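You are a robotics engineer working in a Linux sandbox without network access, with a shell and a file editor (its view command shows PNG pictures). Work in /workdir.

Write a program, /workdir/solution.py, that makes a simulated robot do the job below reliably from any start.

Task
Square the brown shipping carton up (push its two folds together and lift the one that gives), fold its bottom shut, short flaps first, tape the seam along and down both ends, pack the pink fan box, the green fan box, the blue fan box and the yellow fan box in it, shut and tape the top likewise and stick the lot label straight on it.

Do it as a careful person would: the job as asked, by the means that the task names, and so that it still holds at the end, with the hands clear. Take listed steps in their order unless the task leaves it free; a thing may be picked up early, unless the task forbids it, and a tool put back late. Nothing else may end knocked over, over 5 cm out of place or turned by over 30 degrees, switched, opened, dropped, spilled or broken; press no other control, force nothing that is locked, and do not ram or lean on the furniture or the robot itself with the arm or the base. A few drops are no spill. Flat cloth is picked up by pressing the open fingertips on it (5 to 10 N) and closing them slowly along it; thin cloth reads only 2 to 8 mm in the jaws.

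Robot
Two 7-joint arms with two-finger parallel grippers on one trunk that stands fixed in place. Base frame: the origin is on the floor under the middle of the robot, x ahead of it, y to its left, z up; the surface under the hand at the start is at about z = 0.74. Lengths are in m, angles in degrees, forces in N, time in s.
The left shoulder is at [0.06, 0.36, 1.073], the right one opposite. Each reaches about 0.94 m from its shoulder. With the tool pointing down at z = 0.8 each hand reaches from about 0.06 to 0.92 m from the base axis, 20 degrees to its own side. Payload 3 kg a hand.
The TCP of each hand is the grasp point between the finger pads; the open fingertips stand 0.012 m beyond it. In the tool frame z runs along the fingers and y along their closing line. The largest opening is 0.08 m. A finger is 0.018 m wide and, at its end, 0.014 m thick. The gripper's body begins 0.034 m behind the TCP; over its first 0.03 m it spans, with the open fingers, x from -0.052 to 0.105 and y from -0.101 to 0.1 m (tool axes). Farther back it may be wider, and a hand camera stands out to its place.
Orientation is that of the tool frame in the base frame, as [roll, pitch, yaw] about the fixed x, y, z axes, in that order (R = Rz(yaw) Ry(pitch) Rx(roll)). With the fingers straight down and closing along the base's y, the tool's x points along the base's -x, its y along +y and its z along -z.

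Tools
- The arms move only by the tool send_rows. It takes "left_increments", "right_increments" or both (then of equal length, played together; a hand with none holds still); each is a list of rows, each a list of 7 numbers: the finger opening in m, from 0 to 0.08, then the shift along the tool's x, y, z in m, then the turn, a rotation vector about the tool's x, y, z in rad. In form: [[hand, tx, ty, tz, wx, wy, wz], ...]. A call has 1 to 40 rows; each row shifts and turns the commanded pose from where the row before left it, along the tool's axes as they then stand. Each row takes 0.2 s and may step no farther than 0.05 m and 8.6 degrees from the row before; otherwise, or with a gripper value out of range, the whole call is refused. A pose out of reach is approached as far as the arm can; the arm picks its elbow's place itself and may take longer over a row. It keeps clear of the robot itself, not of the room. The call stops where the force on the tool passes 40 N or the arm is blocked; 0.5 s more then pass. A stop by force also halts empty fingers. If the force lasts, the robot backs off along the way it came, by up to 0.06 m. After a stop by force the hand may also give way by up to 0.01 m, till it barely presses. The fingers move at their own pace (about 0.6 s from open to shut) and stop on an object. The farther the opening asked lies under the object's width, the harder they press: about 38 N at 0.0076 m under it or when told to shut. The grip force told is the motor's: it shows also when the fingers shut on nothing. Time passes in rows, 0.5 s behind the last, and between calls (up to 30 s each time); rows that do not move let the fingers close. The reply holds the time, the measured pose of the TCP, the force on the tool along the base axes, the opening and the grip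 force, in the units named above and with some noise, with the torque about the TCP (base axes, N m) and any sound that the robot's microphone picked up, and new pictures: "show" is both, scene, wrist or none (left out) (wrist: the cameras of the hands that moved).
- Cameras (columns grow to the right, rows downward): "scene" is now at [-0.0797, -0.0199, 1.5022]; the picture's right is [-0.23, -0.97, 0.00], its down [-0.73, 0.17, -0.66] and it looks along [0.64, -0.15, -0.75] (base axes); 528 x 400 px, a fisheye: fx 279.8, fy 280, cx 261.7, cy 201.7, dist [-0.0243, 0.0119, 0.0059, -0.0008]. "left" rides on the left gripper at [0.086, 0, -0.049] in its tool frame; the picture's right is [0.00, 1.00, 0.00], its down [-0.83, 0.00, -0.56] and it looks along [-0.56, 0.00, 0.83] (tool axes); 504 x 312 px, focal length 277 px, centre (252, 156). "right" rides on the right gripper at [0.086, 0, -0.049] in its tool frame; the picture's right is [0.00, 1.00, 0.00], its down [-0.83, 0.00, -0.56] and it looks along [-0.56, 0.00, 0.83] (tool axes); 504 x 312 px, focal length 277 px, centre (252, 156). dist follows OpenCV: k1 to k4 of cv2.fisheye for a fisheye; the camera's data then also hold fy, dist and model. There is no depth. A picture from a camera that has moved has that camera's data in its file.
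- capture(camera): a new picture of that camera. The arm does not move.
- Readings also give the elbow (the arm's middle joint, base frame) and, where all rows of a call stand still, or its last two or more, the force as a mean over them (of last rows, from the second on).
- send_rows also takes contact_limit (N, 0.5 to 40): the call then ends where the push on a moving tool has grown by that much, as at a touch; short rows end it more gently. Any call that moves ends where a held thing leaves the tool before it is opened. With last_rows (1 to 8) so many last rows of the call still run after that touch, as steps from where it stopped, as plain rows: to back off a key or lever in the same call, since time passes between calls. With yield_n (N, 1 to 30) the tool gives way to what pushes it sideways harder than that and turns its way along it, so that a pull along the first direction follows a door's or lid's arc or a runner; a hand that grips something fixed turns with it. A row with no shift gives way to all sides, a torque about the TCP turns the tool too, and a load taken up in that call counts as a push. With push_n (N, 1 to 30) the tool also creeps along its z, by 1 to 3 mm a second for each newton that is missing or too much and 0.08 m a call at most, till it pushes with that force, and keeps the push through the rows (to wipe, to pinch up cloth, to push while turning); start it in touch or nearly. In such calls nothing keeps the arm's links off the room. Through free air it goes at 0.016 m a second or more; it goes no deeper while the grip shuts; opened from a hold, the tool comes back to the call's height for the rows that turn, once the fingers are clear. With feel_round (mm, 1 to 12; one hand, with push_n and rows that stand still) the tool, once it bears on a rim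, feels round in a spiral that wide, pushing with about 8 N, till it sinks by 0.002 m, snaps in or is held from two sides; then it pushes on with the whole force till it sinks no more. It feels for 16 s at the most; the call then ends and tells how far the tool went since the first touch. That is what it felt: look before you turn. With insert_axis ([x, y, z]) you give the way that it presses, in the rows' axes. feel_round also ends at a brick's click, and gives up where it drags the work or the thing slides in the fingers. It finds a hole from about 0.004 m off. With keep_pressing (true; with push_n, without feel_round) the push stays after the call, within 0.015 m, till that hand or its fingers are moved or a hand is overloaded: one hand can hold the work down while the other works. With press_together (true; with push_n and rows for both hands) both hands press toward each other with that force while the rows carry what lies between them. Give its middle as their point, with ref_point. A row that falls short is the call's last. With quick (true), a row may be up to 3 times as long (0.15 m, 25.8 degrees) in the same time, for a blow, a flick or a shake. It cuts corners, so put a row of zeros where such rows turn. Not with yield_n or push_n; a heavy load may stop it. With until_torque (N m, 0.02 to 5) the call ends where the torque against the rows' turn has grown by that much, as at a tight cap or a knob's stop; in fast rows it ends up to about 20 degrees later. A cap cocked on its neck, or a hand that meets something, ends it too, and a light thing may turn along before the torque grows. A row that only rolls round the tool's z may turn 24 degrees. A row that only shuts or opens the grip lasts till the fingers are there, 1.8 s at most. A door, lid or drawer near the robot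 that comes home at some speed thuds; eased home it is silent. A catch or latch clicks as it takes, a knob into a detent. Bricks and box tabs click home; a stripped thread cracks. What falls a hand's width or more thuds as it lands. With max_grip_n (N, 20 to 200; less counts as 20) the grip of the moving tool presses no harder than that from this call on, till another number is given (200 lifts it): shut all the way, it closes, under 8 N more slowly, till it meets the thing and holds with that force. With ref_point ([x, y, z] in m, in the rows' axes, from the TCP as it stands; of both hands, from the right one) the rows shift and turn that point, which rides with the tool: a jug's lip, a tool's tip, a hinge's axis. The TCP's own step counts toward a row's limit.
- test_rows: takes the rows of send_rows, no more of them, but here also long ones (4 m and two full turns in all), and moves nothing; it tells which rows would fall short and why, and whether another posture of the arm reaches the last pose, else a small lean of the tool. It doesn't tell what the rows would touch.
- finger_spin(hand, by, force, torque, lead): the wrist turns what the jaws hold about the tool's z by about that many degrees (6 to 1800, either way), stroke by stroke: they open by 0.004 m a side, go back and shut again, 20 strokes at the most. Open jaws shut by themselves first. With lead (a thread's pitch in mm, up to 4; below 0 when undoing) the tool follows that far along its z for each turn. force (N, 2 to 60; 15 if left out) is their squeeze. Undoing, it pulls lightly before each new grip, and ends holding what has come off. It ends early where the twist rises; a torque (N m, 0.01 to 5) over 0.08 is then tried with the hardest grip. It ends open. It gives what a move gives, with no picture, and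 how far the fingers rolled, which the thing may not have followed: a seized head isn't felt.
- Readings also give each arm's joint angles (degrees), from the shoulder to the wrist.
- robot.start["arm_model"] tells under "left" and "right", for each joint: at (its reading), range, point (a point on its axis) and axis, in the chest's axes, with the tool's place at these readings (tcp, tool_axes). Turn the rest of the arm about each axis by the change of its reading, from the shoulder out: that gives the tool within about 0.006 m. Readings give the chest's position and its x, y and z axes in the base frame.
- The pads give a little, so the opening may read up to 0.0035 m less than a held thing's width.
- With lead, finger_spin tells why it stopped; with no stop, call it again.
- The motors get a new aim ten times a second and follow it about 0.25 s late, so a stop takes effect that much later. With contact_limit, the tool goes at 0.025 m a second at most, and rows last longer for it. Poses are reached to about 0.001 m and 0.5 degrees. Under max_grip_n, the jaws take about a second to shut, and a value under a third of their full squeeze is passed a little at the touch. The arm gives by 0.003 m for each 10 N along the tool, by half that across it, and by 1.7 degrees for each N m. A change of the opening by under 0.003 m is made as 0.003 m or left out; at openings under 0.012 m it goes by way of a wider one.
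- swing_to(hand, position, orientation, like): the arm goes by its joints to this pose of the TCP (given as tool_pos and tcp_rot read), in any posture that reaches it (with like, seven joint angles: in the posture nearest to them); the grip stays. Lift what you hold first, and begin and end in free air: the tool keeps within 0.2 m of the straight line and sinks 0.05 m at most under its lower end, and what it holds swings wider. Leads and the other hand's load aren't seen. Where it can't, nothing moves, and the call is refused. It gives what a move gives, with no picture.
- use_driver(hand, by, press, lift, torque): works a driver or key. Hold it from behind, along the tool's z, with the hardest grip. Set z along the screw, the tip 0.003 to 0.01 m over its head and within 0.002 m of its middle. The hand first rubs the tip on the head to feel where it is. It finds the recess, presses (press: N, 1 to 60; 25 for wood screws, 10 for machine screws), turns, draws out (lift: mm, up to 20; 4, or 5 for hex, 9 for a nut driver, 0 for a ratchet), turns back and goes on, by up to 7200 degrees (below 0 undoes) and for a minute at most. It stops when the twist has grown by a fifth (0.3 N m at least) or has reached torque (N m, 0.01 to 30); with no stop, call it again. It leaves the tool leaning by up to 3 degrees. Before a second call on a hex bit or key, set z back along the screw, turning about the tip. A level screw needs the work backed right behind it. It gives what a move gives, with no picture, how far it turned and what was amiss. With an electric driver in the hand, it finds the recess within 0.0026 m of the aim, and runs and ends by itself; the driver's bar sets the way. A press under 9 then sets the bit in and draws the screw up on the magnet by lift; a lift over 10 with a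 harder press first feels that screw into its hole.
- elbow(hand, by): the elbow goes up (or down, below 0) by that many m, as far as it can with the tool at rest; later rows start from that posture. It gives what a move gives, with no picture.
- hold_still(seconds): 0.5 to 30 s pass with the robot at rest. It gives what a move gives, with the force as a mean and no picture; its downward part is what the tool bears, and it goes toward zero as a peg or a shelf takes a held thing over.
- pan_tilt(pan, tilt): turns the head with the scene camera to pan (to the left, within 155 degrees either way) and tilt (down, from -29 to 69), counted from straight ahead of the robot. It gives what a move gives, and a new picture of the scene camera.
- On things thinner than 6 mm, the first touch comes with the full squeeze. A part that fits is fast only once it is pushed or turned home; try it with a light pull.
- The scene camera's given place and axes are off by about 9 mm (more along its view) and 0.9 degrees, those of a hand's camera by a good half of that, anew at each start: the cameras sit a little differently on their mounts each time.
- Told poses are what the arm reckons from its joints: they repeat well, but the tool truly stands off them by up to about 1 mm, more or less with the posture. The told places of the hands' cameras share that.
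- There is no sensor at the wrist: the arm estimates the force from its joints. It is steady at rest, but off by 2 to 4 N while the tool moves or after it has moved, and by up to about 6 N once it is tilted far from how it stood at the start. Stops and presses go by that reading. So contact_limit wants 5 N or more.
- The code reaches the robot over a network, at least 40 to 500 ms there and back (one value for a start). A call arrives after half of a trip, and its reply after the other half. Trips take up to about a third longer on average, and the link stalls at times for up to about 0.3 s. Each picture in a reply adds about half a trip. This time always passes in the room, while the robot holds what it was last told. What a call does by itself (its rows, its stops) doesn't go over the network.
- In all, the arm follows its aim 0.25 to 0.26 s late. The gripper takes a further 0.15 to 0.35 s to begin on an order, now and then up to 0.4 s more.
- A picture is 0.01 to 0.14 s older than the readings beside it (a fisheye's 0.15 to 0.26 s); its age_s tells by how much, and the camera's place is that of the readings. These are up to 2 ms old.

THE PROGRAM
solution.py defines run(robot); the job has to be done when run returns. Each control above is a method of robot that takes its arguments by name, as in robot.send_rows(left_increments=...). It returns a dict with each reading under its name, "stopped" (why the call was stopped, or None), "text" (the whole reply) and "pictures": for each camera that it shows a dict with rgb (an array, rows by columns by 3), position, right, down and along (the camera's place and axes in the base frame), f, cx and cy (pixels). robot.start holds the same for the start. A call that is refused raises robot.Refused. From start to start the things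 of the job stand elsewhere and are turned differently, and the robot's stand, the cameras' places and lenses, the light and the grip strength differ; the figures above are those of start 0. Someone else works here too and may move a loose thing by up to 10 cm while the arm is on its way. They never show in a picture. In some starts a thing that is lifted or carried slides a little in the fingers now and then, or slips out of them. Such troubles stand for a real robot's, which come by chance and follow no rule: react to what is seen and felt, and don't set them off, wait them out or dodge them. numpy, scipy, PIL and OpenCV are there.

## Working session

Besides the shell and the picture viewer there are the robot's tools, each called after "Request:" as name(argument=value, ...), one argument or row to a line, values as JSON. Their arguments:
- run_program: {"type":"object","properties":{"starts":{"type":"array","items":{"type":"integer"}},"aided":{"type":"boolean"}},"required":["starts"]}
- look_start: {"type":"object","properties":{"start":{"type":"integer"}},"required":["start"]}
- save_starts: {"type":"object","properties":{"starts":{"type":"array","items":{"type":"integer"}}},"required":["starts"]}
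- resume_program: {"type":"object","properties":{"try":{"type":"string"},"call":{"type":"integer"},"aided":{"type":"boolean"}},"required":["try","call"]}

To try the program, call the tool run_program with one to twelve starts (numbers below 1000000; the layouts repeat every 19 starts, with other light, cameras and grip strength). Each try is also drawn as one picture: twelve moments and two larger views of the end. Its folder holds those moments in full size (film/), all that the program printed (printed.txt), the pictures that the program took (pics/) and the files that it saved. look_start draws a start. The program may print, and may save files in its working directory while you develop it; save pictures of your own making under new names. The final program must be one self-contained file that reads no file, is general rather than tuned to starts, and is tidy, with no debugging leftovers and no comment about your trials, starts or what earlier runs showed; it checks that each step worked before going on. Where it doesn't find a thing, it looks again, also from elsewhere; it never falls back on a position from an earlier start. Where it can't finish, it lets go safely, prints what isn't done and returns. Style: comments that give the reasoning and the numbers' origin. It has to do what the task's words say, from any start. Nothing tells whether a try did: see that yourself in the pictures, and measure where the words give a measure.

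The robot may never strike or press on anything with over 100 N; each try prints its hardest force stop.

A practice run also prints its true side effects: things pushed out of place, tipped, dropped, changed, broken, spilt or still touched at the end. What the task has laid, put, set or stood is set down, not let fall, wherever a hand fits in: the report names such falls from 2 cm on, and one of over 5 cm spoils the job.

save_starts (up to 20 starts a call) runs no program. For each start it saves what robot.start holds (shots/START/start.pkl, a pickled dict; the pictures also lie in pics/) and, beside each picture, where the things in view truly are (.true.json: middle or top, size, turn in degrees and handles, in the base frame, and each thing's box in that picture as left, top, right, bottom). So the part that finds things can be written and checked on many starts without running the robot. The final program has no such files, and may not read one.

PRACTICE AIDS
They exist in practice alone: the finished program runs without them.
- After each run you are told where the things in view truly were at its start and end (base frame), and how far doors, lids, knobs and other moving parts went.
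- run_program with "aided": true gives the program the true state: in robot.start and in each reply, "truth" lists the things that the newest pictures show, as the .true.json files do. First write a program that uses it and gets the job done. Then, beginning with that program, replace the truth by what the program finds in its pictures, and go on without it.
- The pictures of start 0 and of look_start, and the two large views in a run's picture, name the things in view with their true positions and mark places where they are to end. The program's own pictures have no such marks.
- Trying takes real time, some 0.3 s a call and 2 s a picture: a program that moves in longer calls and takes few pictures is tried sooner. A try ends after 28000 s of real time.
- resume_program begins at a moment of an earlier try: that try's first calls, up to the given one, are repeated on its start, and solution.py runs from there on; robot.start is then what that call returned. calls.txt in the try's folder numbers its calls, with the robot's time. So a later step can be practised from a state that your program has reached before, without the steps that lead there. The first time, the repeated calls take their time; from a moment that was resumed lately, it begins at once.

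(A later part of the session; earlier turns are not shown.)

```bash
cd /workdir; wc -l src/*.py; ls runs | tail -5; grep -n "^def \|^class \|    def " src/g_job.py
```

```text
   197 src/a_base.py
   220 src/b_vision.py
   154 src/c_rig.py
   194 src/d_things.py
   276 src/e_poses.py
   265 src/f_plan.py
   809 src/g_job.py
  2115 total
095_start19
096_start19
097_start19
098_start19
099_start19
12:def apart(spot, other):
17:def aligned(spot, like):
22:def within_reach(hand, pose):
29:def joints_for(hand, pose, wrist=None):
37:def both(make, *keys):
42:def found(thing, share=0.5):
47:class Job:
48:    def __init__(self, robot):
60:    def swing(self, **goals):
67:    def glide(self, step=0.04, **poses):
74:    def rise(self, *hands, to=CLEAR_Z):
79:    def fly(self, over=CLEAR_Z, wrist=None, **paths):
87:    def park(self, *hands):
92:    def let_go(self):
110:    def outlooks(self):
120:    def locate(self, what, finder, pictures=()):
131:    def locate_box(self, colour, pictures=()):
134:    def refit(self, thing, *cameras, steps=(0.02, 0.02, 10), variants=((),)):
143:    def survey(self):
161:    def carton_shape(self):
166:    def measure(self):
186:    def confirm(self):
195:    def fixed_blocks(self):
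199:    def blocks_around(self, colour):
204:    def pick_box(self, colour, choose):
228:    def carry_box(self, pose):
241:    def set_box_down(self, spot, grip):
251:    def return_box(self, spot, grip):
257:    def slide_box(self, colour):
263:    def move_box(self, colour, taken):
267:        def choose(spot):
280:    def locate_boxes(self):
285:    def clear_away(self, *uses):
296:    def drag(self, goal, top, offset=(0, 0)):
298:        def hands(*shares, z=top):
309:    def make_room(self):
330:    def square_up(self):
343:    def raise_fold(self, bend):
350:        def folds(*keys):
368:    def turn(self, turn):
376:        def high(point, z=TURN_Z):
405:    def fold_short_flaps(self):
407:        def keys(*pairs):
423:    def long_flap_path(self, side, *keys):
426:    def fly_over_long_flaps(self, angles):
432:    def release_long_flaps(self):
443:    def fold_long_flaps(self):
450:    def fold_short_top_flaps(self):
456:        def corners(*keys):
478:    def fold_long_top_flaps(self):
490:    def sight_gun(self):
505:    def pick_gun(self):
526:    def measure_hold(self):
541:    def return_gun(self):
554:    def withdraw_gun(self):
564:    def follow_carton(self, *cameras):
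574:    def hold_carton(self, along):
584:    def release_carton(self, height=0.02):
590:    def start_strip(self, turn, held_at):
608:    def tape_from_left(self):
619:    def tape_from_right(self):
628:    def tape(self):
652:    def packed(self):
660:    def pack(self, colour):
679:    def lay_in(self, colour, grip, side, along, pushed_to):
682:        def at(z, along, roll=0, opening=0.0, across=0.027):
710:    def sight_label(self):
717:    def peel_label(self):
745:    def lay_label(self):
761:    def stick_label(self):
777:    def attempt(self, step):
790:    def steps(self):
801:def run(robot):
```

```bash
cd /workdir; sed -n 1,330p src/g_job.py
```

```text
# ---------------------------------------------------------------- the job

OPEN, FOLDED, SHUT = (0, 0, 0, 0), (88, 50, 88, 50), (90, 90, 90, 90)
# For each box in turn: the end it goes to, where it is set down, and where its inner side is then pushed to.
PLACES = ((-1, 0.027, 0.07), (1, 0.027, 0.07), (-1, 0.027, 0.024), (1, 0.022, None))
# Each hand sees its half of the table from three sides: the point looked at, and the headings.
VIEWS = {"left": ((0.54, 0.08, TABLE), (-170, -80, 30)), "right": ((0.54, -0.35, TABLE), (170, 80, -30))}


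def apart(spot, other):
    """How far two spots differ; a turn counts as the way of a point 0.1 out."""
    return np.linalg.norm((spot - other)[:2]) + 0.1 * abs(math.radians(wrap(spot[2] - other[2])))


def aligned(spot, like):
    """The spot of a thing that looks the same from both ends, with the heading nearer to that of another."""
    return np.append(spot[:2], like[2] + wrap(spot[2] - like[2], 180))


def within_reach(hand, pose):
    """A pose in free air, drawn towards the shoulder till the arm reaches it at ease."""
    inward = heading(bearing(SHOULDER[hand] - pose.position))
    poses = [pose.moved(inward * distance) for distance in np.arange(0, 0.25, 0.02)]
    return next((near for near in poses if posture(hand, near.position, near.R)[1] >= MARGIN), pose)


def joints_for(hand, pose, wrist=None):
    """The best posture for a pose, or the one whose last joint is nearest to an angle."""
    options = [joints for joints, _ in postures(hand, pose.position, pose.R)]
    if not options:
        raise Trouble(f"the {hand} arm cannot reach {pose.position.round(2)}")
    return options[0] if wrist is None else min(options, key=lambda joints: abs(joints[6] - wrist))


def both(make, *keys):
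    """The two hands' paths through the poses `make(side, *key)`."""
    return {hand: [make(side, *key) for key in keys] for hand, side in SIDE.items()}


def found(thing, share=0.5):
    """A rightly placed shape finds edges under 0.7 to 1 of its outline, a wrong one under far less."""
    return thing.match > share and thing.evidence >= 12


class Job:
    def __init__(self, robot):
        self.rig = Rig(robot)
        self.table = self.carton = self.gun = self.label = self.leaflet = self.work = None  # spots
        self.boxes = {}  # the spots of the fan boxes that are still on the table
        self.stance, self.skew, self.flaps = None, 0, OPEN  # the flat carton has no stance
        self.pictures = []  # those of the latest look
        self.gun_home, self.gun_out, self.hold = None, False, NOMINAL_HOLD  # it is out from being lifted till it is back home
        self.label_on = "feeder"  # then "hand", then "carton"
        self.put_back = None  # how to get rid of what a hand holds, should trouble come

    # ------------------------------------------------------------ getting about

    def swing(self, **goals):
        """Swings each hand to its (pose, posture). One that finds no way tries again when the other has moved."""
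        barred = [hand for hand, goal in goals.items() if not self.rig.swing(hand, *goal)]
        for hand in barred:
            if not self.rig.swing(hand, *goals[hand]):
                raise Trouble(f"the {hand} arm finds no way to {goals[hand][0].position.round(2)}")

    def glide(self, step=0.04, **poses):
        """Straight through free air; an arm that winds itself up to a joint's end on the way swings the rest."""
        try:
            self.rig.move(**poses, step=step)
        except FellShort:
            self.swing(**{hand: (pose, joints_for(hand, pose)) for hand, pose in poses.items()})

    def rise(self, *hands, to=CLEAR_Z):
        low = {hand: within_reach(hand, self.rig.aim[hand].raised(to)) for hand in hands if self.rig.aim[hand].position[2] < to - 0.005}
        if low:
            self.glide(**low)

    def fly(self, over=CLEAR_Z, wrist=None, **paths):
        """Up to a height, through free air and down to the start of each hand's path, and along it."""
        self.rise(*paths, to=over)
        starts = {hand: path if isinstance(path, Pose) else path[0] for hand, path in paths.items()}
        self.swing(**{hand: (within_reach(hand, pose.raised(max(over, pose.position[2]))), joints_for(hand, pose, wrist))
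                      for hand, pose in starts.items()})
        self.rig.move(**paths)

    def park(self, *hands):
        away = {hand: PARK[hand] for hand in hands if np.linalg.norm(self.rig.aim[hand].position - PARK[hand].position) > 0.005}
        if away:
            self.fly(**away)

    def let_go(self):
        """After trouble the hands draw back along their fingers, put back what they hold and go to their parking places."""
        rig = self.rig
        for hand in HANDS:
            with contextlib.suppress(Trouble):
                pose = rig.aim[hand] = rig.pose(hand).opened(rig.aim[hand].opening)
                if pose.position[2] < CLEAR_Z - 0.005:
                    rig.move(**{hand: pose.moved(Z * 0.01 - pose.R[:, 2] * 0.03)}, step=0.01, loose=True)
        if self.put_back:
            with contextlib.suppress(Dropped):
                self.put_back()
            self.put_back = None
        for hand in HANDS:
            with contextlib.suppress(Trouble):
                self.park(hand)

    # ------------------------------------------------------------ looking

    def outlooks(self):
        """Pictures of the table from one place after another, for as long as they are asked for."""
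        self.park(*HANDS)
        yield self.rig.picture("scene")
        for hand, (target, yaws) in VIEWS.items():
            for yaw in yaws:
                self.fly(**{hand: gaze(np.array(target), yaw, 0.48)})
                yield self.rig.picture(hand)
            self.park(hand)

    def locate(self, what, finder, pictures=()):
        """Searches the whole table for a thing, in the given pictures and then in new ones."""
        for picture in itertools.chain(pictures, self.outlooks()):
            with contextlib.suppress(Trouble):
                thing = finder(picture, self.table)
                fit([thing], [picture])
                if found(thing):
                    self.park(*HANDS)
                    return thing
        raise Trouble(f"{what} was not found")

    def locate_box(self, colour, pictures=()):
        return self.locate(f"the {colour} fan box", partial(find_box, colour), pictures)

    def refit(self, thing, *cameras, steps=(0.02, 0.02, 10), variants=((),)):
        """Fits a thing to new pictures. Someone may have moved it by 0.1 m, so the search starts all round."""
        self.pictures = [self.rig.picture(name) for name in cameras]
        shifts = (0, -0.04, 0.04, -0.08, 0.08)
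        guesses = [(*shifted(thing.spot, along, left), *more) for along in shifts for left in shifts for more in variants]
        search(thing, self.pictures, guesses, steps)
        fit([thing], self.pictures)
        return found(thing)

    def survey(self):
        """Finds everything, and learns how the cameras sit on their mounts from seeing it all from many sides."""
        self.rig.call("pan_tilt", pan=-12, tilt=48)
        pictures = list(self.outlooks())
        self.table = find_table(pictures[0])
        carton = self.locate("the flat carton", find_flat_carton, pictures)
        gun, label = self.locate("the tape gun", find_gun, pictures), self.locate("the label", find_label, pictures)
        boxes = [self.locate_box(colour, pictures) for colour in BOX_COLOURS]
        if crease_side(carton.spot, pictures[:1]) < 0:
            carton.values[2] += 180
        fit([carton, gun, label, *boxes], pictures, (0.03, 0.02, 0.008, 0.004), list(self.rig.cameras.values()))
        self.table = find_table(pictures[0])
        leaflet = find_leaflet(pictures[0], self.table)
        fit([leaflet], pictures[:1])
        self.carton, self.gun, self.label, self.leaflet = carton.spot, gun.spot, label.spot, leaflet.spot
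        self.carton[2] = 85 + wrap(self.carton[2] - 85)
        self.boxes, self.gun_home = {box.colour: box.spot for box in boxes}, self.gun

    def carton_shape(self):
        if self.stance is None:
            return lying("card", FLAT_CARTON, self.carton)
        return made_up(self.stance, self.carton, self.flaps, self.skew)

    def measure(self):
        """Looks at the carton with the head and from beyond both ends, and takes its spot, skew and flaps from that."""
        flat = self.stance is None
        for turn in (0, -30, 30):
            carton = self.carton_shape()
            seen_as = (*self.carton[:2], (85 if flat else self.carton[2]) + turn)
            views = {hand: within_reach(hand, watching(side, seen_as, 0.8 if flat else 0.87)) for hand, side in SIDE.items()}
            self.fly(left=views["left"].opened(0 if self.label_on == "hand" else 0.08), right=views["right"])
            steps = (0.02, 0.02, 10) if flat else (0.02, 0.02, 10, 0 if self.stance.shut else 8, 20, 20, 20, 20)
            skews = [(skew,) for skew in (0, 25, 50, 70, 85)] if self.stance == TUBE else [()]  # it may have sunk back
            if self.refit(carton, "scene", *HANDS, steps=steps, variants=skews):
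                break
        else:
            if not flat:
                raise Trouble("the carton does not stand as it should")
            carton = self.locate("the flat carton", find_flat_carton)
        self.carton = aligned(carton.spot, self.carton)
        if not flat:
            self.skew, self.flaps = carton.values[3], np.minimum(carton.values[4:], 90)

    def confirm(self):
        """A last look before the hands touch the carton."""
        carton = self.carton_shape()
        carton.spread[3:] = 1
        if not (self.refit(carton, "scene") or self.refit(carton, "scene", *HANDS)) or apart(carton.spot, self.carton) > 0.02:
            raise Trouble("the carton is not where it was")

    # ------------------------------------------------------------ making room

    def fixed_blocks(self):
        """What has to stay where it is."""
        return feeder_blocks(self.label) + leaflet_blocks(self.leaflet) + gun_blocks(self.gun)

    def blocks_around(self, colour):
        """All that lies on the table but one box."""
        others = [box_block(spot) for other, spot in self.boxes.items() if other != colour]
        return self.fixed_blocks() + others + [carton_block(self.carton, self.stance)]

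    def pick_box(self, colour, choose):
        """Grips a fan box as `choose(spot)` says, looking at it from above and again just before the fingers go round it."""
        rig = self.rig
        for _ in range(6):
            grip = choose(self.boxes[colour])
            self.fly(left=on_box(self.boxes[colour], grip).raised(0.9))
            for z in (0.9, 0.815):
                spot = self.boxes[colour]
                rig.move(left=[on_box(spot, grip).raised(rig.aim["left"].position[2]), on_box(spot, grip).raised(z)])
                box = lying(colour, FAN_BOX, spot)
                seen = self.refit(box, "left")
                self.boxes[colour] = aligned((box if seen else self.locate_box(colour)).spot, spot)
                if not seen or apart(self.boxes[colour], spot) > 0.012:
                    break
            else:
                pose = on_box(self.boxes[colour], grip)
                with contextlib.suppress(Touched):
                    rig.move(left=[pose.raised(0.81), pose], step=0.005, contact_limit=10)
                    if 0.033 < rig.grip("left", 0, 20) < 0.049:  # the box is 0.045 wide, or 0.038 on its side
                        self.put_back = partial(self.return_box, self.boxes[colour], grip)
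                        return grip
                    rig.grip("left", pose.opening)
        raise Trouble(f"the {colour} fan box could not be picked up")

    def carry_box(self, pose):
        """Takes the box to a pose, level with it or higher, and turning the way that the wrist's last joint allows."""
        rig = self.rig
        height = max(pose.position[2], rig.aim["left"].position[2])
        upward = [rig.aim["left"].raised(0.87)] if rig.aim["left"].position[2] < 0.87 else []
        rig.move(left=[*upward, within_reach("left", rig.aim["left"].raised(height))], step=0.02)
        start, over = rig.aim["left"], within_reach("left", pose.raised(height))
        change = joints_for("left", pose) - rig.joints("left")
        middle = between(start, over, 0.5)._replace(R=rot(Z, (change[6] - change[0] - change[2]) / 2) @ start.R)
        rig.move(left=[way.opened(0) for way in (middle, over, pose)], step=0.03)
        if rig.opening("left") < 0.03:
            raise Dropped("the box has slipped out")

    def set_box_down(self, spot, grip):
        pose = on_box(spot, grip)
        self.carry_box(pose.raised(0.87))
        self.rig.move(left=pose.opened(0).raised(0.83))
        with contextlib.suppress(Touched):  # a box that has slid in the fingers meets the table sooner
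            self.rig.move(left=pose.opened(0), step=0.005, contact_limit=8)
        self.rig.grip("left", pose.opening)
        self.put_back = None
        self.rise("left")

    def return_box(self, spot, grip):
        """From anywhere, the carton included."""
        if self.rig.opening("left") > 0.03:
            self.rise("left", to=1.0)
            self.set_box_down(spot, grip)

    def slide_box(self, colour):
        """Draws a box out of a tight place with a fingertip on its top."""
        pose, shift = plan_slide(self.boxes[colour], self.table, self.blocks_around(colour))
        self.fly(left=[pose.raised(0.9), pose.moved(Z * 0.02)])
        self.rig.move(left=[pose, pose.moved(shift), pose.moved(shift + Z * 0.02)], step=0.005)

    def move_box(self, colour, taken):
        """Works towards a box lying clear of the spheres `taken`, where it is easy to pick up for packing."""
        blocks, goals = self.blocks_around(colour), []

        def choose(spot):
            grip = plan_grip(spot, OTHER_GRIPS, blocks)
            goals.append(plan_box_place(spot, grip, taken, self.table, blocks))
            return grip

        try:
            grip = self.pick_box(colour, choose)
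            self.set_box_down(goals[-1], grip)
        except NoRoom:
            self.slide_box(colour)
        except Dropped:  # it is then looked for with the others
            self.put_back = None

    def locate_boxes(self):
        self.park(*HANDS)
        scene = self.rig.picture("scene")
        self.boxes = {colour: self.locate_box(colour, [scene]).spot for colour in self.boxes}

    def clear_away(self, *uses):
        """Moves the boxes that are in the way of some uses of space, beginning with the outermost."""
        taken = np.concatenate([filled(use)[0] for use in uses])
        for _ in range(9):
            self.locate_boxes()
            in_the_way = [colour for colour, spot in self.boxes.items() if gap(taken, [box_block(spot)]) < ROOM]
            if not in_the_way:
                return
            self.move_box(max(in_the_way, key=lambda colour: self.boxes[colour][1]), taken)
        raise Trouble("the fan boxes could not be cleared away")

    def drag(self, goal, top, offset=(0, 0)):
        """Slides the carton to a spot, with both hands pressing on it down to a height."""
        def hands(*shares, z=top):
            return {hand: [dragging(self.carton, goal, share, z, offset)[hand] for share in shares] for hand in HANDS}

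        self.fly(**hands(0, z=top + 0.025))
        self.confirm()
        self.rig.move(**hands(0), step=0.004)
        self.rig.move(**hands(*np.linspace(0, 1, 2 + int(abs(goal[2] - self.carton[2]) / 5))[1:]), step=0.008)
        self.rig.move(**hands(1, z=top + 0.025), step=0.01)
        self.carton = goal
        self.measure()

    def make_room(self):
        """Chooses where to work, clears that of boxes and brings the flat carton to where it can be squared up."""
        blocks = self.fixed_blocks()
        self.work = plan_work(self.table, self.label, blocks)
        for _ in range(8):
            goal = plan_squaring(self.carton, self.work, self.table, blocks)
            uses = [*squaring_uses(goal, self.work), *work_uses(self.work)]
            if apart(goal, self.carton) < 0.008:
                return self.clear_away(*uses)
            way = plan_drag(self.carton, goal, self.table, blocks)
            # In a turn of more than 30 degrees the arms would meet, so the hands then take a new hold.
            goal = way[0] + (way[1] - way[0]) * 30 / max(30, abs(way[1][2] - way[0][2]))
            offset = plan_press(self.carton, goal, self.table, blocks)
            swept = [flat_rims(a + (b - a) * share) for a, b in zip(way, way[1:]) for share in np.linspace(0.2, 1, 5)]
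            self.clear_away(*swept, *drag_uses(self.carton, goal, TABLE, offset), *uses)
            # The fingers are sent 0.003 to 0.007 into the card, which the arms' give makes 9 to 19 N.
            self.drag(goal, 0.7455, offset)
        raise Trouble("the flat carton could not be brought to a free place")

    # ------------------------------------------------------------ squaring and turning

    def square_up(self):
```

```bash
cd /workdir; sed -n 330,809p src/g_job.py
```

```text
    def square_up(self):
        """The creases spring back by some 45 degrees, so the walls are bent to 135, or farther if that was too little."""
        if self.stance is None:
            self.make_room()
        bend = 135
        for _ in range(4):
            if self.stance and self.skew < 5:
                return
            self.raise_fold(bend)
            if self.skew < 20:
                bend = min(155, bend + self.skew)
        raise Trouble("the carton does not stay square")

    def raise_fold(self, bend):
        """Pushes the two folds together and lifts the right one, which gives; a leaning tube is taken up where it stands."""
        rig, start, flat = self.rig, 0, self.carton
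        if self.stance:
            start = 90 - self.skew
            flat = shifted(self.carton, END_WALL / 2 * cosd(start) - lower_wall(start))

        def folds(*keys):
            return both(raising, *[(flat, *key) for key in keys])

        self.fly(**folds((start, -0.014, 0.1), (start, -0.012, 0.025)))
        self.confirm()
        rig.move(**folds((start, -0.008)), step=0.005)
        self.carton, self.stance, self.skew = shifted(flat, lower_wall(RAISED)), TUBE, 0
        # 0.009 of squeeze from each side is about 23 N, enough to start the buckling; less holds the fold later.
        rig.move(**folds((start, np.interp(start, (10, 25, 76), (0.009, 0.004, 0)))), step=0.002)
        way = ((4, 0.009), (10, 0.009), (15, 0.006), (25, 0.004), (40, 0.003), (50, 0.002), (60, 0.002), (RAISED, 0.002),
               (76, 0), (82, 0), (90, 0), (102, 0))
        rig.move(**folds(*[key for key in way if key[0] > start]), step=0.004)
        rig.move(left=[raising(1, flat, 102, -out, up) for out, up in ((0.02, 0.01), (0.05, 0.1), (0.13, 0.25))], step=0.02)
        rig.move(right=[leaning_over(flat, a) for a in np.linspace(102, bend, 6)], step=0.005)
        rig.wait(6)
        rig.move(right=[leaning_over(flat, a, 0.1775) for a in np.linspace(bend, 90, 6)] + [leaning_over(flat, 80, 0.2145)], step=0.006)
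        self.measure()

    def turn(self, turn):
        """Takes the carton between the hands by its end walls and turns its near side up."""
        if self.stance == turn.after:
            return
        rig, start, goal = self.rig, self.carton, landing(turn, self.work)
        self.clear_away(*turn_uses(turn, start, goal, turn.tilt), *work_uses(self.work))
        first, last = turn_grips(turn, start, goal)

        def high(point, z=TURN_Z):
            return np.append(point[:2], z)

        self.fly(**both(at_end, (high(first, CLEAR_Z), start[2], -90, 0.19), (high(first), start[2], -90, 0.15), (first, start[2], -90, 0.14)))
        self.confirm()
        rig.move(**both(at_end, (first, start[2], -90, 0.131)), step=0.005)
        free = rig.force("left") - rig.force("right")
        # Each hand is sent 0.006 into its wall, which the arms' give makes about 13 N.
        rig.move(**both(at_end, (first, start[2], -90, 0.1175)), step=0.003)
        if (rig.force("left") - rig.force("right") - free) @ heading(start[2]) / 2 < 6:
            raise Trouble("the hands did not feel the carton between them")
        rig.move(**both(at_end, (first + Z * 0.02, start[2], -90, 0.1175)), step=0.01)
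        turning = [(high(first + (last - first) * share), start[2] + (goal[2] - start[2]) * share, 90 * share - 90, 0.1175)
                   for share in np.linspace(0, 1, 19)]
        try:
            rig.move(**both(at_end, *turning, (last + Z * 0.035, goal[2], 0, 0.1175)), step=0.02)
        except Trouble:  # it is set down as it stood before the hands let go
            rig.move(**both(at_end, turning[0], (first, start[2], -90, 0.1175)), step=0.01)
            raise
        rig.move(**both(at_end, *[(last + Z * 0.035 * (1 - share), goal[2], 0, 0.1175, 6 + (turn.tilt - 6) * min(1, share * 1.15))
                                  for share in np.linspace(0, 1, 13)[1:]]), step=0.003)
        rig.move(**both(at_end, (last, goal[2], 0, 0.13, turn.tilt)), step=0.004)
        self.carton, self.stance, self.flaps = goal, turn.after, OPEN
        rig.move(**both(at_end, (last, goal[2], 0, 0.145, turn.tilt), (high(last, 1.0), goal[2], 0, 0.16, turn.tilt),
                        (high(last, CLEAR_Z), goal[2], 0, 0.2, 30)))
        self.measure()

    # ------------------------------------------------------------ flaps

    def fold_short_flaps(self):
        """A flap springs back by about 49 degrees, so each is held at 136, deep in the empty carton."""
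        def keys(*pairs):
            return both(on_short_flap, *[(self.carton, *pair) for pair in pairs])

        self.fly(**keys((-0.02, 0.17), (-0.015, 0.1)))
        self.confirm()
        self.rig.move(**keys((-0.015, 0.07), (0, 0.07), (0.025, 0.063), (0.045, 0.048), (0.057, 0.025), (0.06, 0.002)), step=0.008)
        deep = (0.06, -0.03), (0.05, -0.033), (0.042, -0.036), (0.036, -0.038)
        self.rig.move(**keys(*deep), step=0.004)
        self.rig.wait(12)
        self.rig.move(**keys(*deep[-2::-1], (0.06, 0.01)), step=0.006)
        self.rig.move(**keys((0.06, 0.06), (0.03, 0.15)))
        self.flaps = (85, 0, 85, 0)
        self.measure()
        if min(self.flaps[::2]) < 60:
            raise Trouble("a short flap has not stayed down")

    def long_flap_path(self, side, *keys):
        return [on_long_flap(side, self.carton, self.stance, *key) for key in keys]

    def fly_over_long_flaps(self, angles):
        """Each hand comes from its own end to above its long flap, which stands at an angle."""
        poses = {hand: on_long_flap(SIDE[hand], self.carton, self.stance, angle, off=0.02) for hand, angle in zip(HANDS, angles)}
        self.fly(**{hand: pose.moved(Z * 0.16 + heading(self.carton[2]) * 0.12 * SIDE[hand]) for hand, pose in poses.items()})
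        return {hand: [pose.moved(Z * 0.1), pose] for hand, pose in poses.items()}

    def release_long_flaps(self):
        """After a while under the fingers the flaps stay at about 50 degrees, low enough for one hand to press both."""
        self.rig.wait(10)
        _, e, f = axes(self.carton)
        self.rig.move(**{hand: [self.rig.aim[hand].moved(Z * 0.1 - f * 0.03 * side + e * out * side) for out in (0, 0.12)]
                         for hand, side in SIDE.items()}, step=0.015)
        self.flaps = FOLDED
        self.measure()
        if min(self.flaps[::2]) < 60 or min(self.flaps[1::2]) < 40:
            raise Trouble("the flaps have not stayed folded")

    def fold_long_flaps(self):
        for hand, descent in self.fly_over_long_flaps((0, 0)).items():
            self.rig.move(**{hand: descent})
        keys = [(angle,) for angle in range(0, 61, 10)] + [(angle, 0.047) for angle in (66, 75, 84)]
        self.rig.move(**{hand: self.long_flap_path(side, *keys) for hand, side in SIDE.items()}, step=0.008)
        self.release_long_flaps()

    def fold_short_top_flaps(self):
        """The boxes leave no room to overbend the short flaps. So one finger of each hand holds its short flap down
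        while the other draws the far long flap over both; that flap then keeps them down.
        """
        rig = self.rig

        def corners(*keys):
            return both(at_corner, *[(self.carton, *key) for key in keys])

        self.fly(**corners((-0.08, 0.2, 0.023, -25), (-0.03, 0.1, 0.023, -25), (-0.015, 0.05, 0.023, -25)))
        self.confirm()
        short = (0, 0.05), (0.02, 0.045), (0.024, 0.03), (0.024, 0.01), (0.024, -0.008)
        rig.move(**corners(*[(*pair, 0.023, -25) for pair in short]), step=0.005)
        rig.move(**corners(*[(0.024, -0.008, 0.023, -25 - 18 * min(1, 2 * share), 0.08 - 0.06 * share)
                             for share in np.linspace(0, 1, 16)[1:]]), loose=True)
        # The far finger, 0.034 from the near one's back, now stays put on its flap while the near one slips out.
        height, across = 0.034 * sind(43) - 0.008, 0.034 * cosd(43) + 0.023
        rig.move(**corners(*[(0.024, height, across, -43 + 36 * min(1, 1.6 * share), 0.02 + 0.044 * share, True)
                             for share in np.linspace(0, 1, 13)[1:]]), loose=True)
        rig.move(**corners((0.024, 0.004, across - 0.003, -7, 0.064, True)), step=0.003, loose=True)
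        rig.wait(6)
        away = (0.024, 0.03, 0.055), (0, 0.08, 0.06), (-0.05, 0.15, 0.05), (-0.08, 0.22, 0.05)
        rig.move(**corners(*[(*key, -7, 0.064, True) for key in away]), step=0.01, loose=True)
        self.flaps = (88, 0, 88, 49)
        self.measure()
        if min(self.flaps[::2]) < 60 or self.flaps[3] < 35:
            raise Trouble("the short flaps have not stayed down")

    def fold_long_top_flaps(self):
        """The right hand presses the far flap home and so holds the carton against the push on the near one."""
        rig, descents = self.rig, self.fly_over_long_flaps((0, 30))
        rig.move(right=descents["right"])
        rig.move(right=self.long_flap_path(-1, (35,), (50,), (60,), (66, 0.05), (75, 0.05), (85, 0.05), (90, 0.05, -0.006)), step=0.008)
        rig.move(left=descents["left"])
        keys = [(angle,) for angle in range(0, 61, 10)] + [(angle, 0.047) for angle in (66, 75, 86)]
        rig.move(left=self.long_flap_path(1, *keys), step=0.008)
        self.release_long_flaps()

    # ------------------------------------------------------------ tape

    def sight_gun(self):
        """Brings the open fingers over the gun's handle, looking on the way down, and tells if the gun has stayed put."""
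        rig = self.rig
        self.fly(right=pivoting(self.gun, NOMINAL_HOLD, 0).opened(0.05).raised(0.92))
        for z in (0.92, 0.815):
            spot = self.gun
            pose = pivoting(spot, NOMINAL_HOLD, 0).opened(0.05)
            rig.move(right=[pose.raised(rig.aim["right"].position[2]), pose.raised(z)])
            gun = lying("gun", GUN + Z * GUN_Z, spot)
            seen = self.refit(gun, "right", "scene")
            self.gun = (gun if seen else self.locate("the tape gun", find_gun)).spot
            if not seen or apart(self.gun, spot) > 0.012:
                return False
        return True

    def pick_gun(self):
        """Grips the handle loosely, lets the gun swing nose down in the jaws, and then grips it hard."""
        rig = self.rig
        self.park("right")
        for _ in range(5):
            if not self.sight_gun():
                continue
            if not self.gun_out and apart(self.gun, self.gun_home) > 0.025:  # someone has given it a new place
                self.gun_home = self.gun
            pose = pivoting(self.gun, NOMINAL_HOLD, 0).opened(0.05)
            with contextlib.suppress(Touched, Dropped):
                rig.move(right=[pose.raised(0.81), pose], step=0.005, contact_limit=10)
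                if 0.016 < rig.grip("right", 0, 20) < 0.028:  # the handle is 0.022 wide
                    self.gun_out = True
                    rig.move(right=[pivoting(self.gun, NOMINAL_HOLD, pitch) for pitch in np.linspace(0, NOMINAL_HOLD[0], 16)[1:]], step=0.012)
                    if rig.grip("right", 0) > 0.016:
                        self.hold, self.put_back = NOMINAL_HOLD, self.withdraw_gun
                        return
            rig.grip("right", 0.05)
        raise Trouble("the tape gun could not be picked up")

    def measure_hold(self):
        """The gun may have slid in the jaws, so the left camera sees how it sits."""
        rig = self.rig
        rig.move(right=gun_approach(self.carton, self.stance, self.hold)[0], step=0.025)
        self.fly(left=watching(1, self.carton))
        before = dict(rig.aim)
        rig.move(**SHOWING, step=0.03)
        gun, pictures = carried("gun", GUN, rig.pose("right"), gun_holding, self.hold, (6, 0.006, 0.004)), [rig.picture("left")]
        rig.move(**before, step=0.03)
        search(gun, pictures, [(self.hold[0] + turn, *self.hold[1:]) for turn in range(-20, 21, 5)], (3, 0.006, 0))
        fit([gun], pictures, (0.008, 0.005, 0.003))
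        if not found(gun, 0.3):  # the tape and the roller are left out of its shape, and hide part of it from here
            raise Trouble("the tape gun does not sit in the hand as it should")
        self.hold = gun.values

    def return_gun(self):
        """Stands the gun on its nose at its place and lets it swing down flat in the loose jaws."""
        rig, hold = self.rig, self.hold
        upright = pivoting(self.gun_home, hold, hold[0])
        rig.move(right=[within_reach("right", upright.moved(Z * 0.1)), upright.moved(Z * 0.035)], step=0.03)
        with contextlib.suppress(Touched):  # a gun that has drooped meets the table sooner
            rig.move(right=upright.moved(Z * 0.002), step=0.004, contact_limit=10)
        rig.grip("right", 0, 20)
        rig.move(right=[pivoting(self.gun_home, hold, pitch) for pitch in np.linspace(hold[0], 0, 16)[1:]], step=0.012, loose=True)
        rig.grip("right", 0.05)
        self.gun, self.gun_out, self.put_back = self.gun_home, False, None
        self.rise("right")

    def withdraw_gun(self):
        """From anywhere: the gun, which hangs 0.27 under its hand, goes home high up once the left hand is out of the way."""
        if self.rig.opening("right") > 0.016:
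            self.rise("right", to=1.3)
            if self.rig.aim["left"].position[2] < 1.05:
                with contextlib.suppress(Trouble):
                    self.release_carton(0.08)  # flaps without tape spring up by 0.06
            self.fly(right=within_reach("right", pivoting(self.gun_home, self.hold, self.hold[0]).raised(1.3)), over=1.3)
            self.return_gun()

    def follow_carton(self, *cameras):
        """The empty carton sways or slides by up to 0.025 under the hands, and the tape takes only within 0.012 of the seam."""
        carton = lying("card", SHUT_CARTON + Z * LEVELS[self.stance][2], self.carton)
        pictures = [self.rig.picture(name) for name in cameras]
        search(carton, pictures, [carton.values], (0.008, 0.008, 4))
        fit([carton], pictures, (0.01, 0.005, 0.003))
        if not found(carton) or apart(carton.spot, self.carton) > 0.045:
            raise Trouble("the carton is not where it was")
        self.carton = carton.spot

    def hold_carton(self, along):
        """The left hand swings in, since rows would wind its shoulder up to a limit. It takes the flaps wide and then turns.

        With its last joint near -175 the wrist bulges away from the gun.
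        """
        holder = partial(holding, self.carton, self.stance, along=along)
        self.fly(left=holder(0.075, yaw=50), over=TABLE, wrist=-175)
        self.rig.move(left=[holder(-0.008, yaw=50), holder(-0.012)], step=0.005, turn=3)
        self.follow_carton(*HANDS)

    def release_carton(self, height=0.02):
        """Straight towards the robot at first, which keeps the hand's camera 0.02 from the gun."""
        lifted = self.rig.aim["left"].raised(LEVELS[self.stance][2] + 0.015 + height)
        self.rig.move(left=[lifted, lifted.moved(Z * 0.005 - axes(self.carton)[2] * 0.13)], step=0.02)
        self.glide(left=standing_by(self.carton, self.stance), step=0.02)

    def start_strip(self, turn, held_at):
        """The left hand holds the flaps and the carton while the roller climbs an end and comes down on the seam.

        The climb works the handle out of the jaws by up to 0.015, so the roller is lowered till tape is heard coming off.
        """
        rig, hold = self.rig, self.hold
        self.hold_carton(held_at)
        spot = shifted(self.carton, 0, 0, turn)
        rig.move(right=rolling(spot, self.stance, hold, 0.17, -0.05, -83), step=0.008)
        rig.move(right=up_the_end(spot, self.stance, hold, rig.readings["right_finger_force"]), step=0.003, turn=2)
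        for slide in np.arange(0.017, -0.008, -0.003):
            self.hold = hold - np.array([0, slide, 0])
            rig.move(right=rolling(spot, self.stance, self.hold, 0.11, ON_SEAM, STEEP, 4), step=0.004)
            if "rip" in rig.readings["heard"]:
                return self.release_carton()
        self.hold = hold
        raise Trouble("the tape does not stick")

    def tape_from_left(self):
        """Up the left end and along the seam; lifting the gun then tears the tape on its blade."""
        rig = self.rig
        rig.move(right=gun_approach(self.carton, self.stance, self.hold), step=0.03)
        self.start_strip(0, -0.075)
        self.follow_carton("right")
        gun, way = partial(rolling, self.carton, self.stance, self.hold), np.linspace((0.105, STEEP), (-0.115, -55), 10)
        rig.move(right=[gun(along, ON_SEAM, pitch, 5.8) for along, pitch in way], step=0.008)
        rig.move(right=gun(-0.17, 0.08, -55), step=0.008)
        self.flaps = SHUT

    def tape_from_right(self):
        """Up the right end and lapped over the first strip."""
        rig, turning = self.rig, gun_turning(self.carton, self.stance, self.hold)
        rig.move(right=[*turning, rolling(shifted(self.carton, 0, 0, 180), self.stance, self.hold, 0.18, 0, -80)], step=0.02)
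        self.start_strip(180, 0.06)
        gun = partial(rolling, shifted(self.carton, 0, 0, 180), self.stance, self.hold)
        rig.move(right=[gun(0.105, ON_SEAM, STEEP, 5.8), gun(0.08, ON_SEAM, STEEP, 5.8), gun(0.085, 0.1, STEEP)], step=0.008)
        rig.move(right=turning[::-1], step=0.02)

    def tape(self):
        """Tapes till nothing is bare. The tape should run 0.06 down the ends; if after five goes it does not, 0.04 will do."""
        for leg in (0.06,) * 5 + (0.04,) * 3:
            bare = bare_parts(self.carton, LEVELS[self.stance][2], leg, self.pictures)
            if not bare and not self.gun_out:
                return
            self.pick_gun()
            self.rig.move(right=self.rig.aim["right"].moved(Z * 0.06), step=0.015)
            self.measure_hold()
            for strip, needed in ((self.tape_from_left, bare - {"right end"}), (self.tape_from_right, "right end" in bare)):
                if not needed:
                    continue
                if self.hold[1] < -0.139 or not 75 < self.hold[0] < 95:  # the handle, which ends at -0.152, has worked loose
                    break
                self.confirm()
                self.fly(left=standing_by(self.carton, self.stance))
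                strip()
                self.measure_hold()
            self.return_gun()
            self.measure()
        raise Trouble("the tape does not stick")

    # ------------------------------------------------------------ packing

    def packed(self):
        """The colours that the left hand sees inside the carton, from above it."""
        self.fly(left=inside(self.carton, 1.02, 0, opening=0.08))
        picture = self.rig.picture("left")
        floor = grid(self.carton, np.arange(-0.115, 0.116, 0.005), np.arange(-0.08, 0.081, 0.005), 0.785)
        # A box's top covers 230 of these points; print and shadows take up to half of them.
        return [colour for colour in BOX_COLOURS if picture.sample(picture.mask(colour) * picture.clear, floor).sum() > 40]

    def pack(self, colour):
        """The first two boxes go to the ends, the others between them."""
        if colour not in self.boxes:
            return
        for _ in range(6):
            self.locate_boxes()
            try:
                grip = self.pick_box(colour, lambda spot: plan_grip(spot, PACKING_GRIPS, self.blocks_around(colour)))
                self.lay_in(colour, grip, *PLACES[-len(self.boxes)])
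            except NoRoom:
                self.move_box(colour, rims(self.carton_shape().quads()))
                continue
            except Dropped:  # it may still have fallen into the carton
                self.put_back = None
            if colour in self.packed():
                del self.boxes[colour]
                return self.measure()
        raise Trouble(f"the {colour} fan box could not be packed")

    def lay_in(self, colour, grip, side, along, pushed_to):
        rig = self.rig

        def at(z, along, roll=0, opening=0.0, across=0.027):
            return inside(self.carton, z, side * along, across, side * roll, opening)

        self.carry_box(at(0.99, 0.014, 13))
        box = carried(colour, FAN_BOX, rig.pose("left"), box_holding, (grip[1], grip[3], 0), (0.01, 0.005, 8))
        fit([box], [rig.picture("left")])
        # Box and hand share the 0.17 between the long walls only if it is held 0.009 to 0.045 beyond its middle.
        if found(box) and not (0.011 < box.values[0] < 0.043 and abs(box.values[2]) < 12):
            return self.put_back()
        # The hand's body is nearly as long as the carton, so it gets off the middle only by leaning.
        rig.move(left=at(0.84, 0.014, 13), step=0.012)
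        with contextlib.suppress(Touched):
            rig.move(left=[at(0.825, along, 13), at(0.783, along, 13)], step=0.005, contact_limit=10)
        rig.grip("left", 0.058)
        self.put_back = None
        rig.move(left=[at(0.815, along - 0.005, 13, 0.058), at(0.83, 0, 0, 0.058)], step=0.008)
        if pushed_to:  # the fingers go down shut beside the box and push it by opening
            opening = min(0.08, 2 * pushed_to)
            shift = pushed_to - 0.002 - opening / 2
            rig.grip("left", 0)
            with contextlib.suppress(Touched):
                rig.move(left=[at(0.82, -0.012), at(0.777, -0.012, across=0.024)], step=0.005, contact_limit=10)
                rig.move(left=[at(0.777, shift * share - 0.012, 0, opening * share, 0.024) for share in (*np.linspace(0.1, 1, 10), 1, 1)], loose=True)
            rig.move(left=at(0.8, shift - 0.018, 0, opening - 0.01), step=0.01, loose=True)
        rig.move(left=at(1.0, 0, 0, None), step=0.03)

    # ------------------------------------------------------------ the label

    def sight_label(self):
        """Looks at the label from where the left hand is, and tells if it lies where it was thought to."""
        spot, label = self.label, lying("white", LABEL, self.label)
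        seen = self.refit(label, "left", "scene")
        self.label = aligned((label if seen else self.locate("the label", find_label)).spot, spot)
        return seen and apart(self.label, spot) < 0.012

    def peel_label(self):
        """Slides the carton aside if need be, pinches the label's loose end and peels it off the feeder."""
        rig = self.rig
        for _ in range(4):
            self.fly(left=gaze(np.append(self.label[:2], LABEL_Z), self.label[2], 0.34, 15))
            if not self.sight_label():
                continue
            goal = plan_labelling(self.carton, self.label, self.table, self.fixed_blocks())
            if goal is not self.carton:
                self.drag(goal, LEVELS[UPRIGHT][2] - 0.003)
            self.park("right")
            before = peeling(self.label, -0.035, 0.04)
            self.fly(left=[before.moved(Z * 0.12), before.moved(Z * 0.03)])
            if self.sight_label():
                break
        else:
            raise Trouble("the label does not stay in its place")
        rig.move(left=[peeling(self.label, pulled, 0.04) for pulled in (-0.035, 0)], step=0.005, contact_limit=10)
        rig.grip("left", 0)
        rig.move(left=[peeling(self.label, pulled) for pulled in (0.02, 0.06, 0.115)], step=0.004)
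        rig.move(left=rig.aim["left"].moved(Z * 0.06 - heading(self.label[2]) * 0.03), step=0.01)
        self.park("left")
        left_behind = lying("white", LABEL, self.label)
        fit([left_behind], [rig.picture("scene")])
        if found(left_behind):
            raise Trouble("the label has stayed on the feeder")
        self.label_on = "hand"

    def lay_label(self):
        """The left hand lays the hanging end on and pays the label out; the right one holds that end down."""
        rig, lay, dab = self.rig, partial(laying, self.carton), partial(dabbing, self.carton)
        self.fly(left=lay(0, 0.181), right=dab(-0.1, 0.1))
        self.confirm()
        rig.move(left=lay(0, 0.096), step=0.02)
        # The fingertips stay 0.099, the label's free length, from where its end has come down.
        way = (-0.0105, 0.0874), (-0.001, 0.076), (0.007, 0.0655), (0.0145, 0.055), (0.021, 0.045), (0.026, 0.032), (0.031, 0.028)
        rig.move(left=[lay(*key) for key in way], step=0.004)
        rig.move(right=[dab(-0.08, 0.04), dab(-0.052, 0.012)], step=0.02)
        rig.move(right=[dab(-0.052, -0.003), dab(-0.052, 0.005), dab(-0.03, 0.005), dab(-0.03, -0.003)], step=0.003)
        rig.grip("left", 0.014)
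        self.label_on = "carton"
        rig.move(left=[lay(0.055, 0.028, 0.014), lay(0.09, 0.03, 0.014)], step=0.003)
        rig.move(left=lay(0.2, 0.15, 0.014))

    def stick_label(self):
        rig = self.rig
        if self.label_on == "feeder":
            self.peel_label()
        if self.label_on == "hand":
            self.lay_label()
        else:
            self.fly(right=dabbing(self.carton, -0.03, 0.03))
        for along in (-0.01, 0.01, 0.03, 0.045):
            rig.move(right=[rig.aim["right"].moved(Z * 0.015), *[dabbing(self.carton, along, z) for z in (0.012, -0.003)]], step=0.005)
        self.measure()
        label = lying("white", LABEL + Z * (LEVELS[UPRIGHT][2] - LABEL_Z), shifted(self.carton, 0, -LABEL_ACROSS))
        fit([label], self.pictures)
        if not found(label) or abs(label.spot[2] - self.carton[2]) > 5:
            raise Trouble("the label does not lie straight on the carton")

    def attempt(self, step):
        """Does a step; after trouble the hands let go, the carton is looked at anew and the step is begun again."""
        for tries_left in (3, 2, 1, 0):
            try:
                if tries_left < 3 and self.carton is not None:
                    self.measure()
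                return step()
            except Trouble as trouble:
                self.let_go()
                if not tries_left:
                    raise
                print(f"Trying again because {trouble}.")

    def steps(self):
        return [("look at the table", self.survey), ("square the carton up", self.square_up),
                ("stand it bottom up", partial(self.turn, TURNS[0])), ("fold the short bottom flaps", self.fold_short_flaps),
                ("fold the long bottom flaps", self.fold_long_flaps), ("tape the bottom", self.tape),
                ("lay it on its side", partial(self.turn, TURNS[1])), ("stand it upright", partial(self.turn, TURNS[2])),
                *[(f"pack the {colour} fan box", partial(self.pack, colour)) for colour in BOX_COLOURS],
                ("fold the short top flaps", self.fold_short_top_flaps), ("fold the long top flaps", self.fold_long_top_flaps),
                ("tape the top", self.tape), ("stick the label on", self.stick_label),
                ("clear the hands", partial(self.park, *HANDS))]


def run(robot):
    job = Job(robot)
    steps = job.steps()
    for i, (_, step) in enumerate(steps):
        try:
            job.attempt(step)
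        except Trouble as trouble:
            print(f"Stopped because {trouble}. Not done: " + "; ".join(name for name, _ in steps[i:]) + ".")
            return
```

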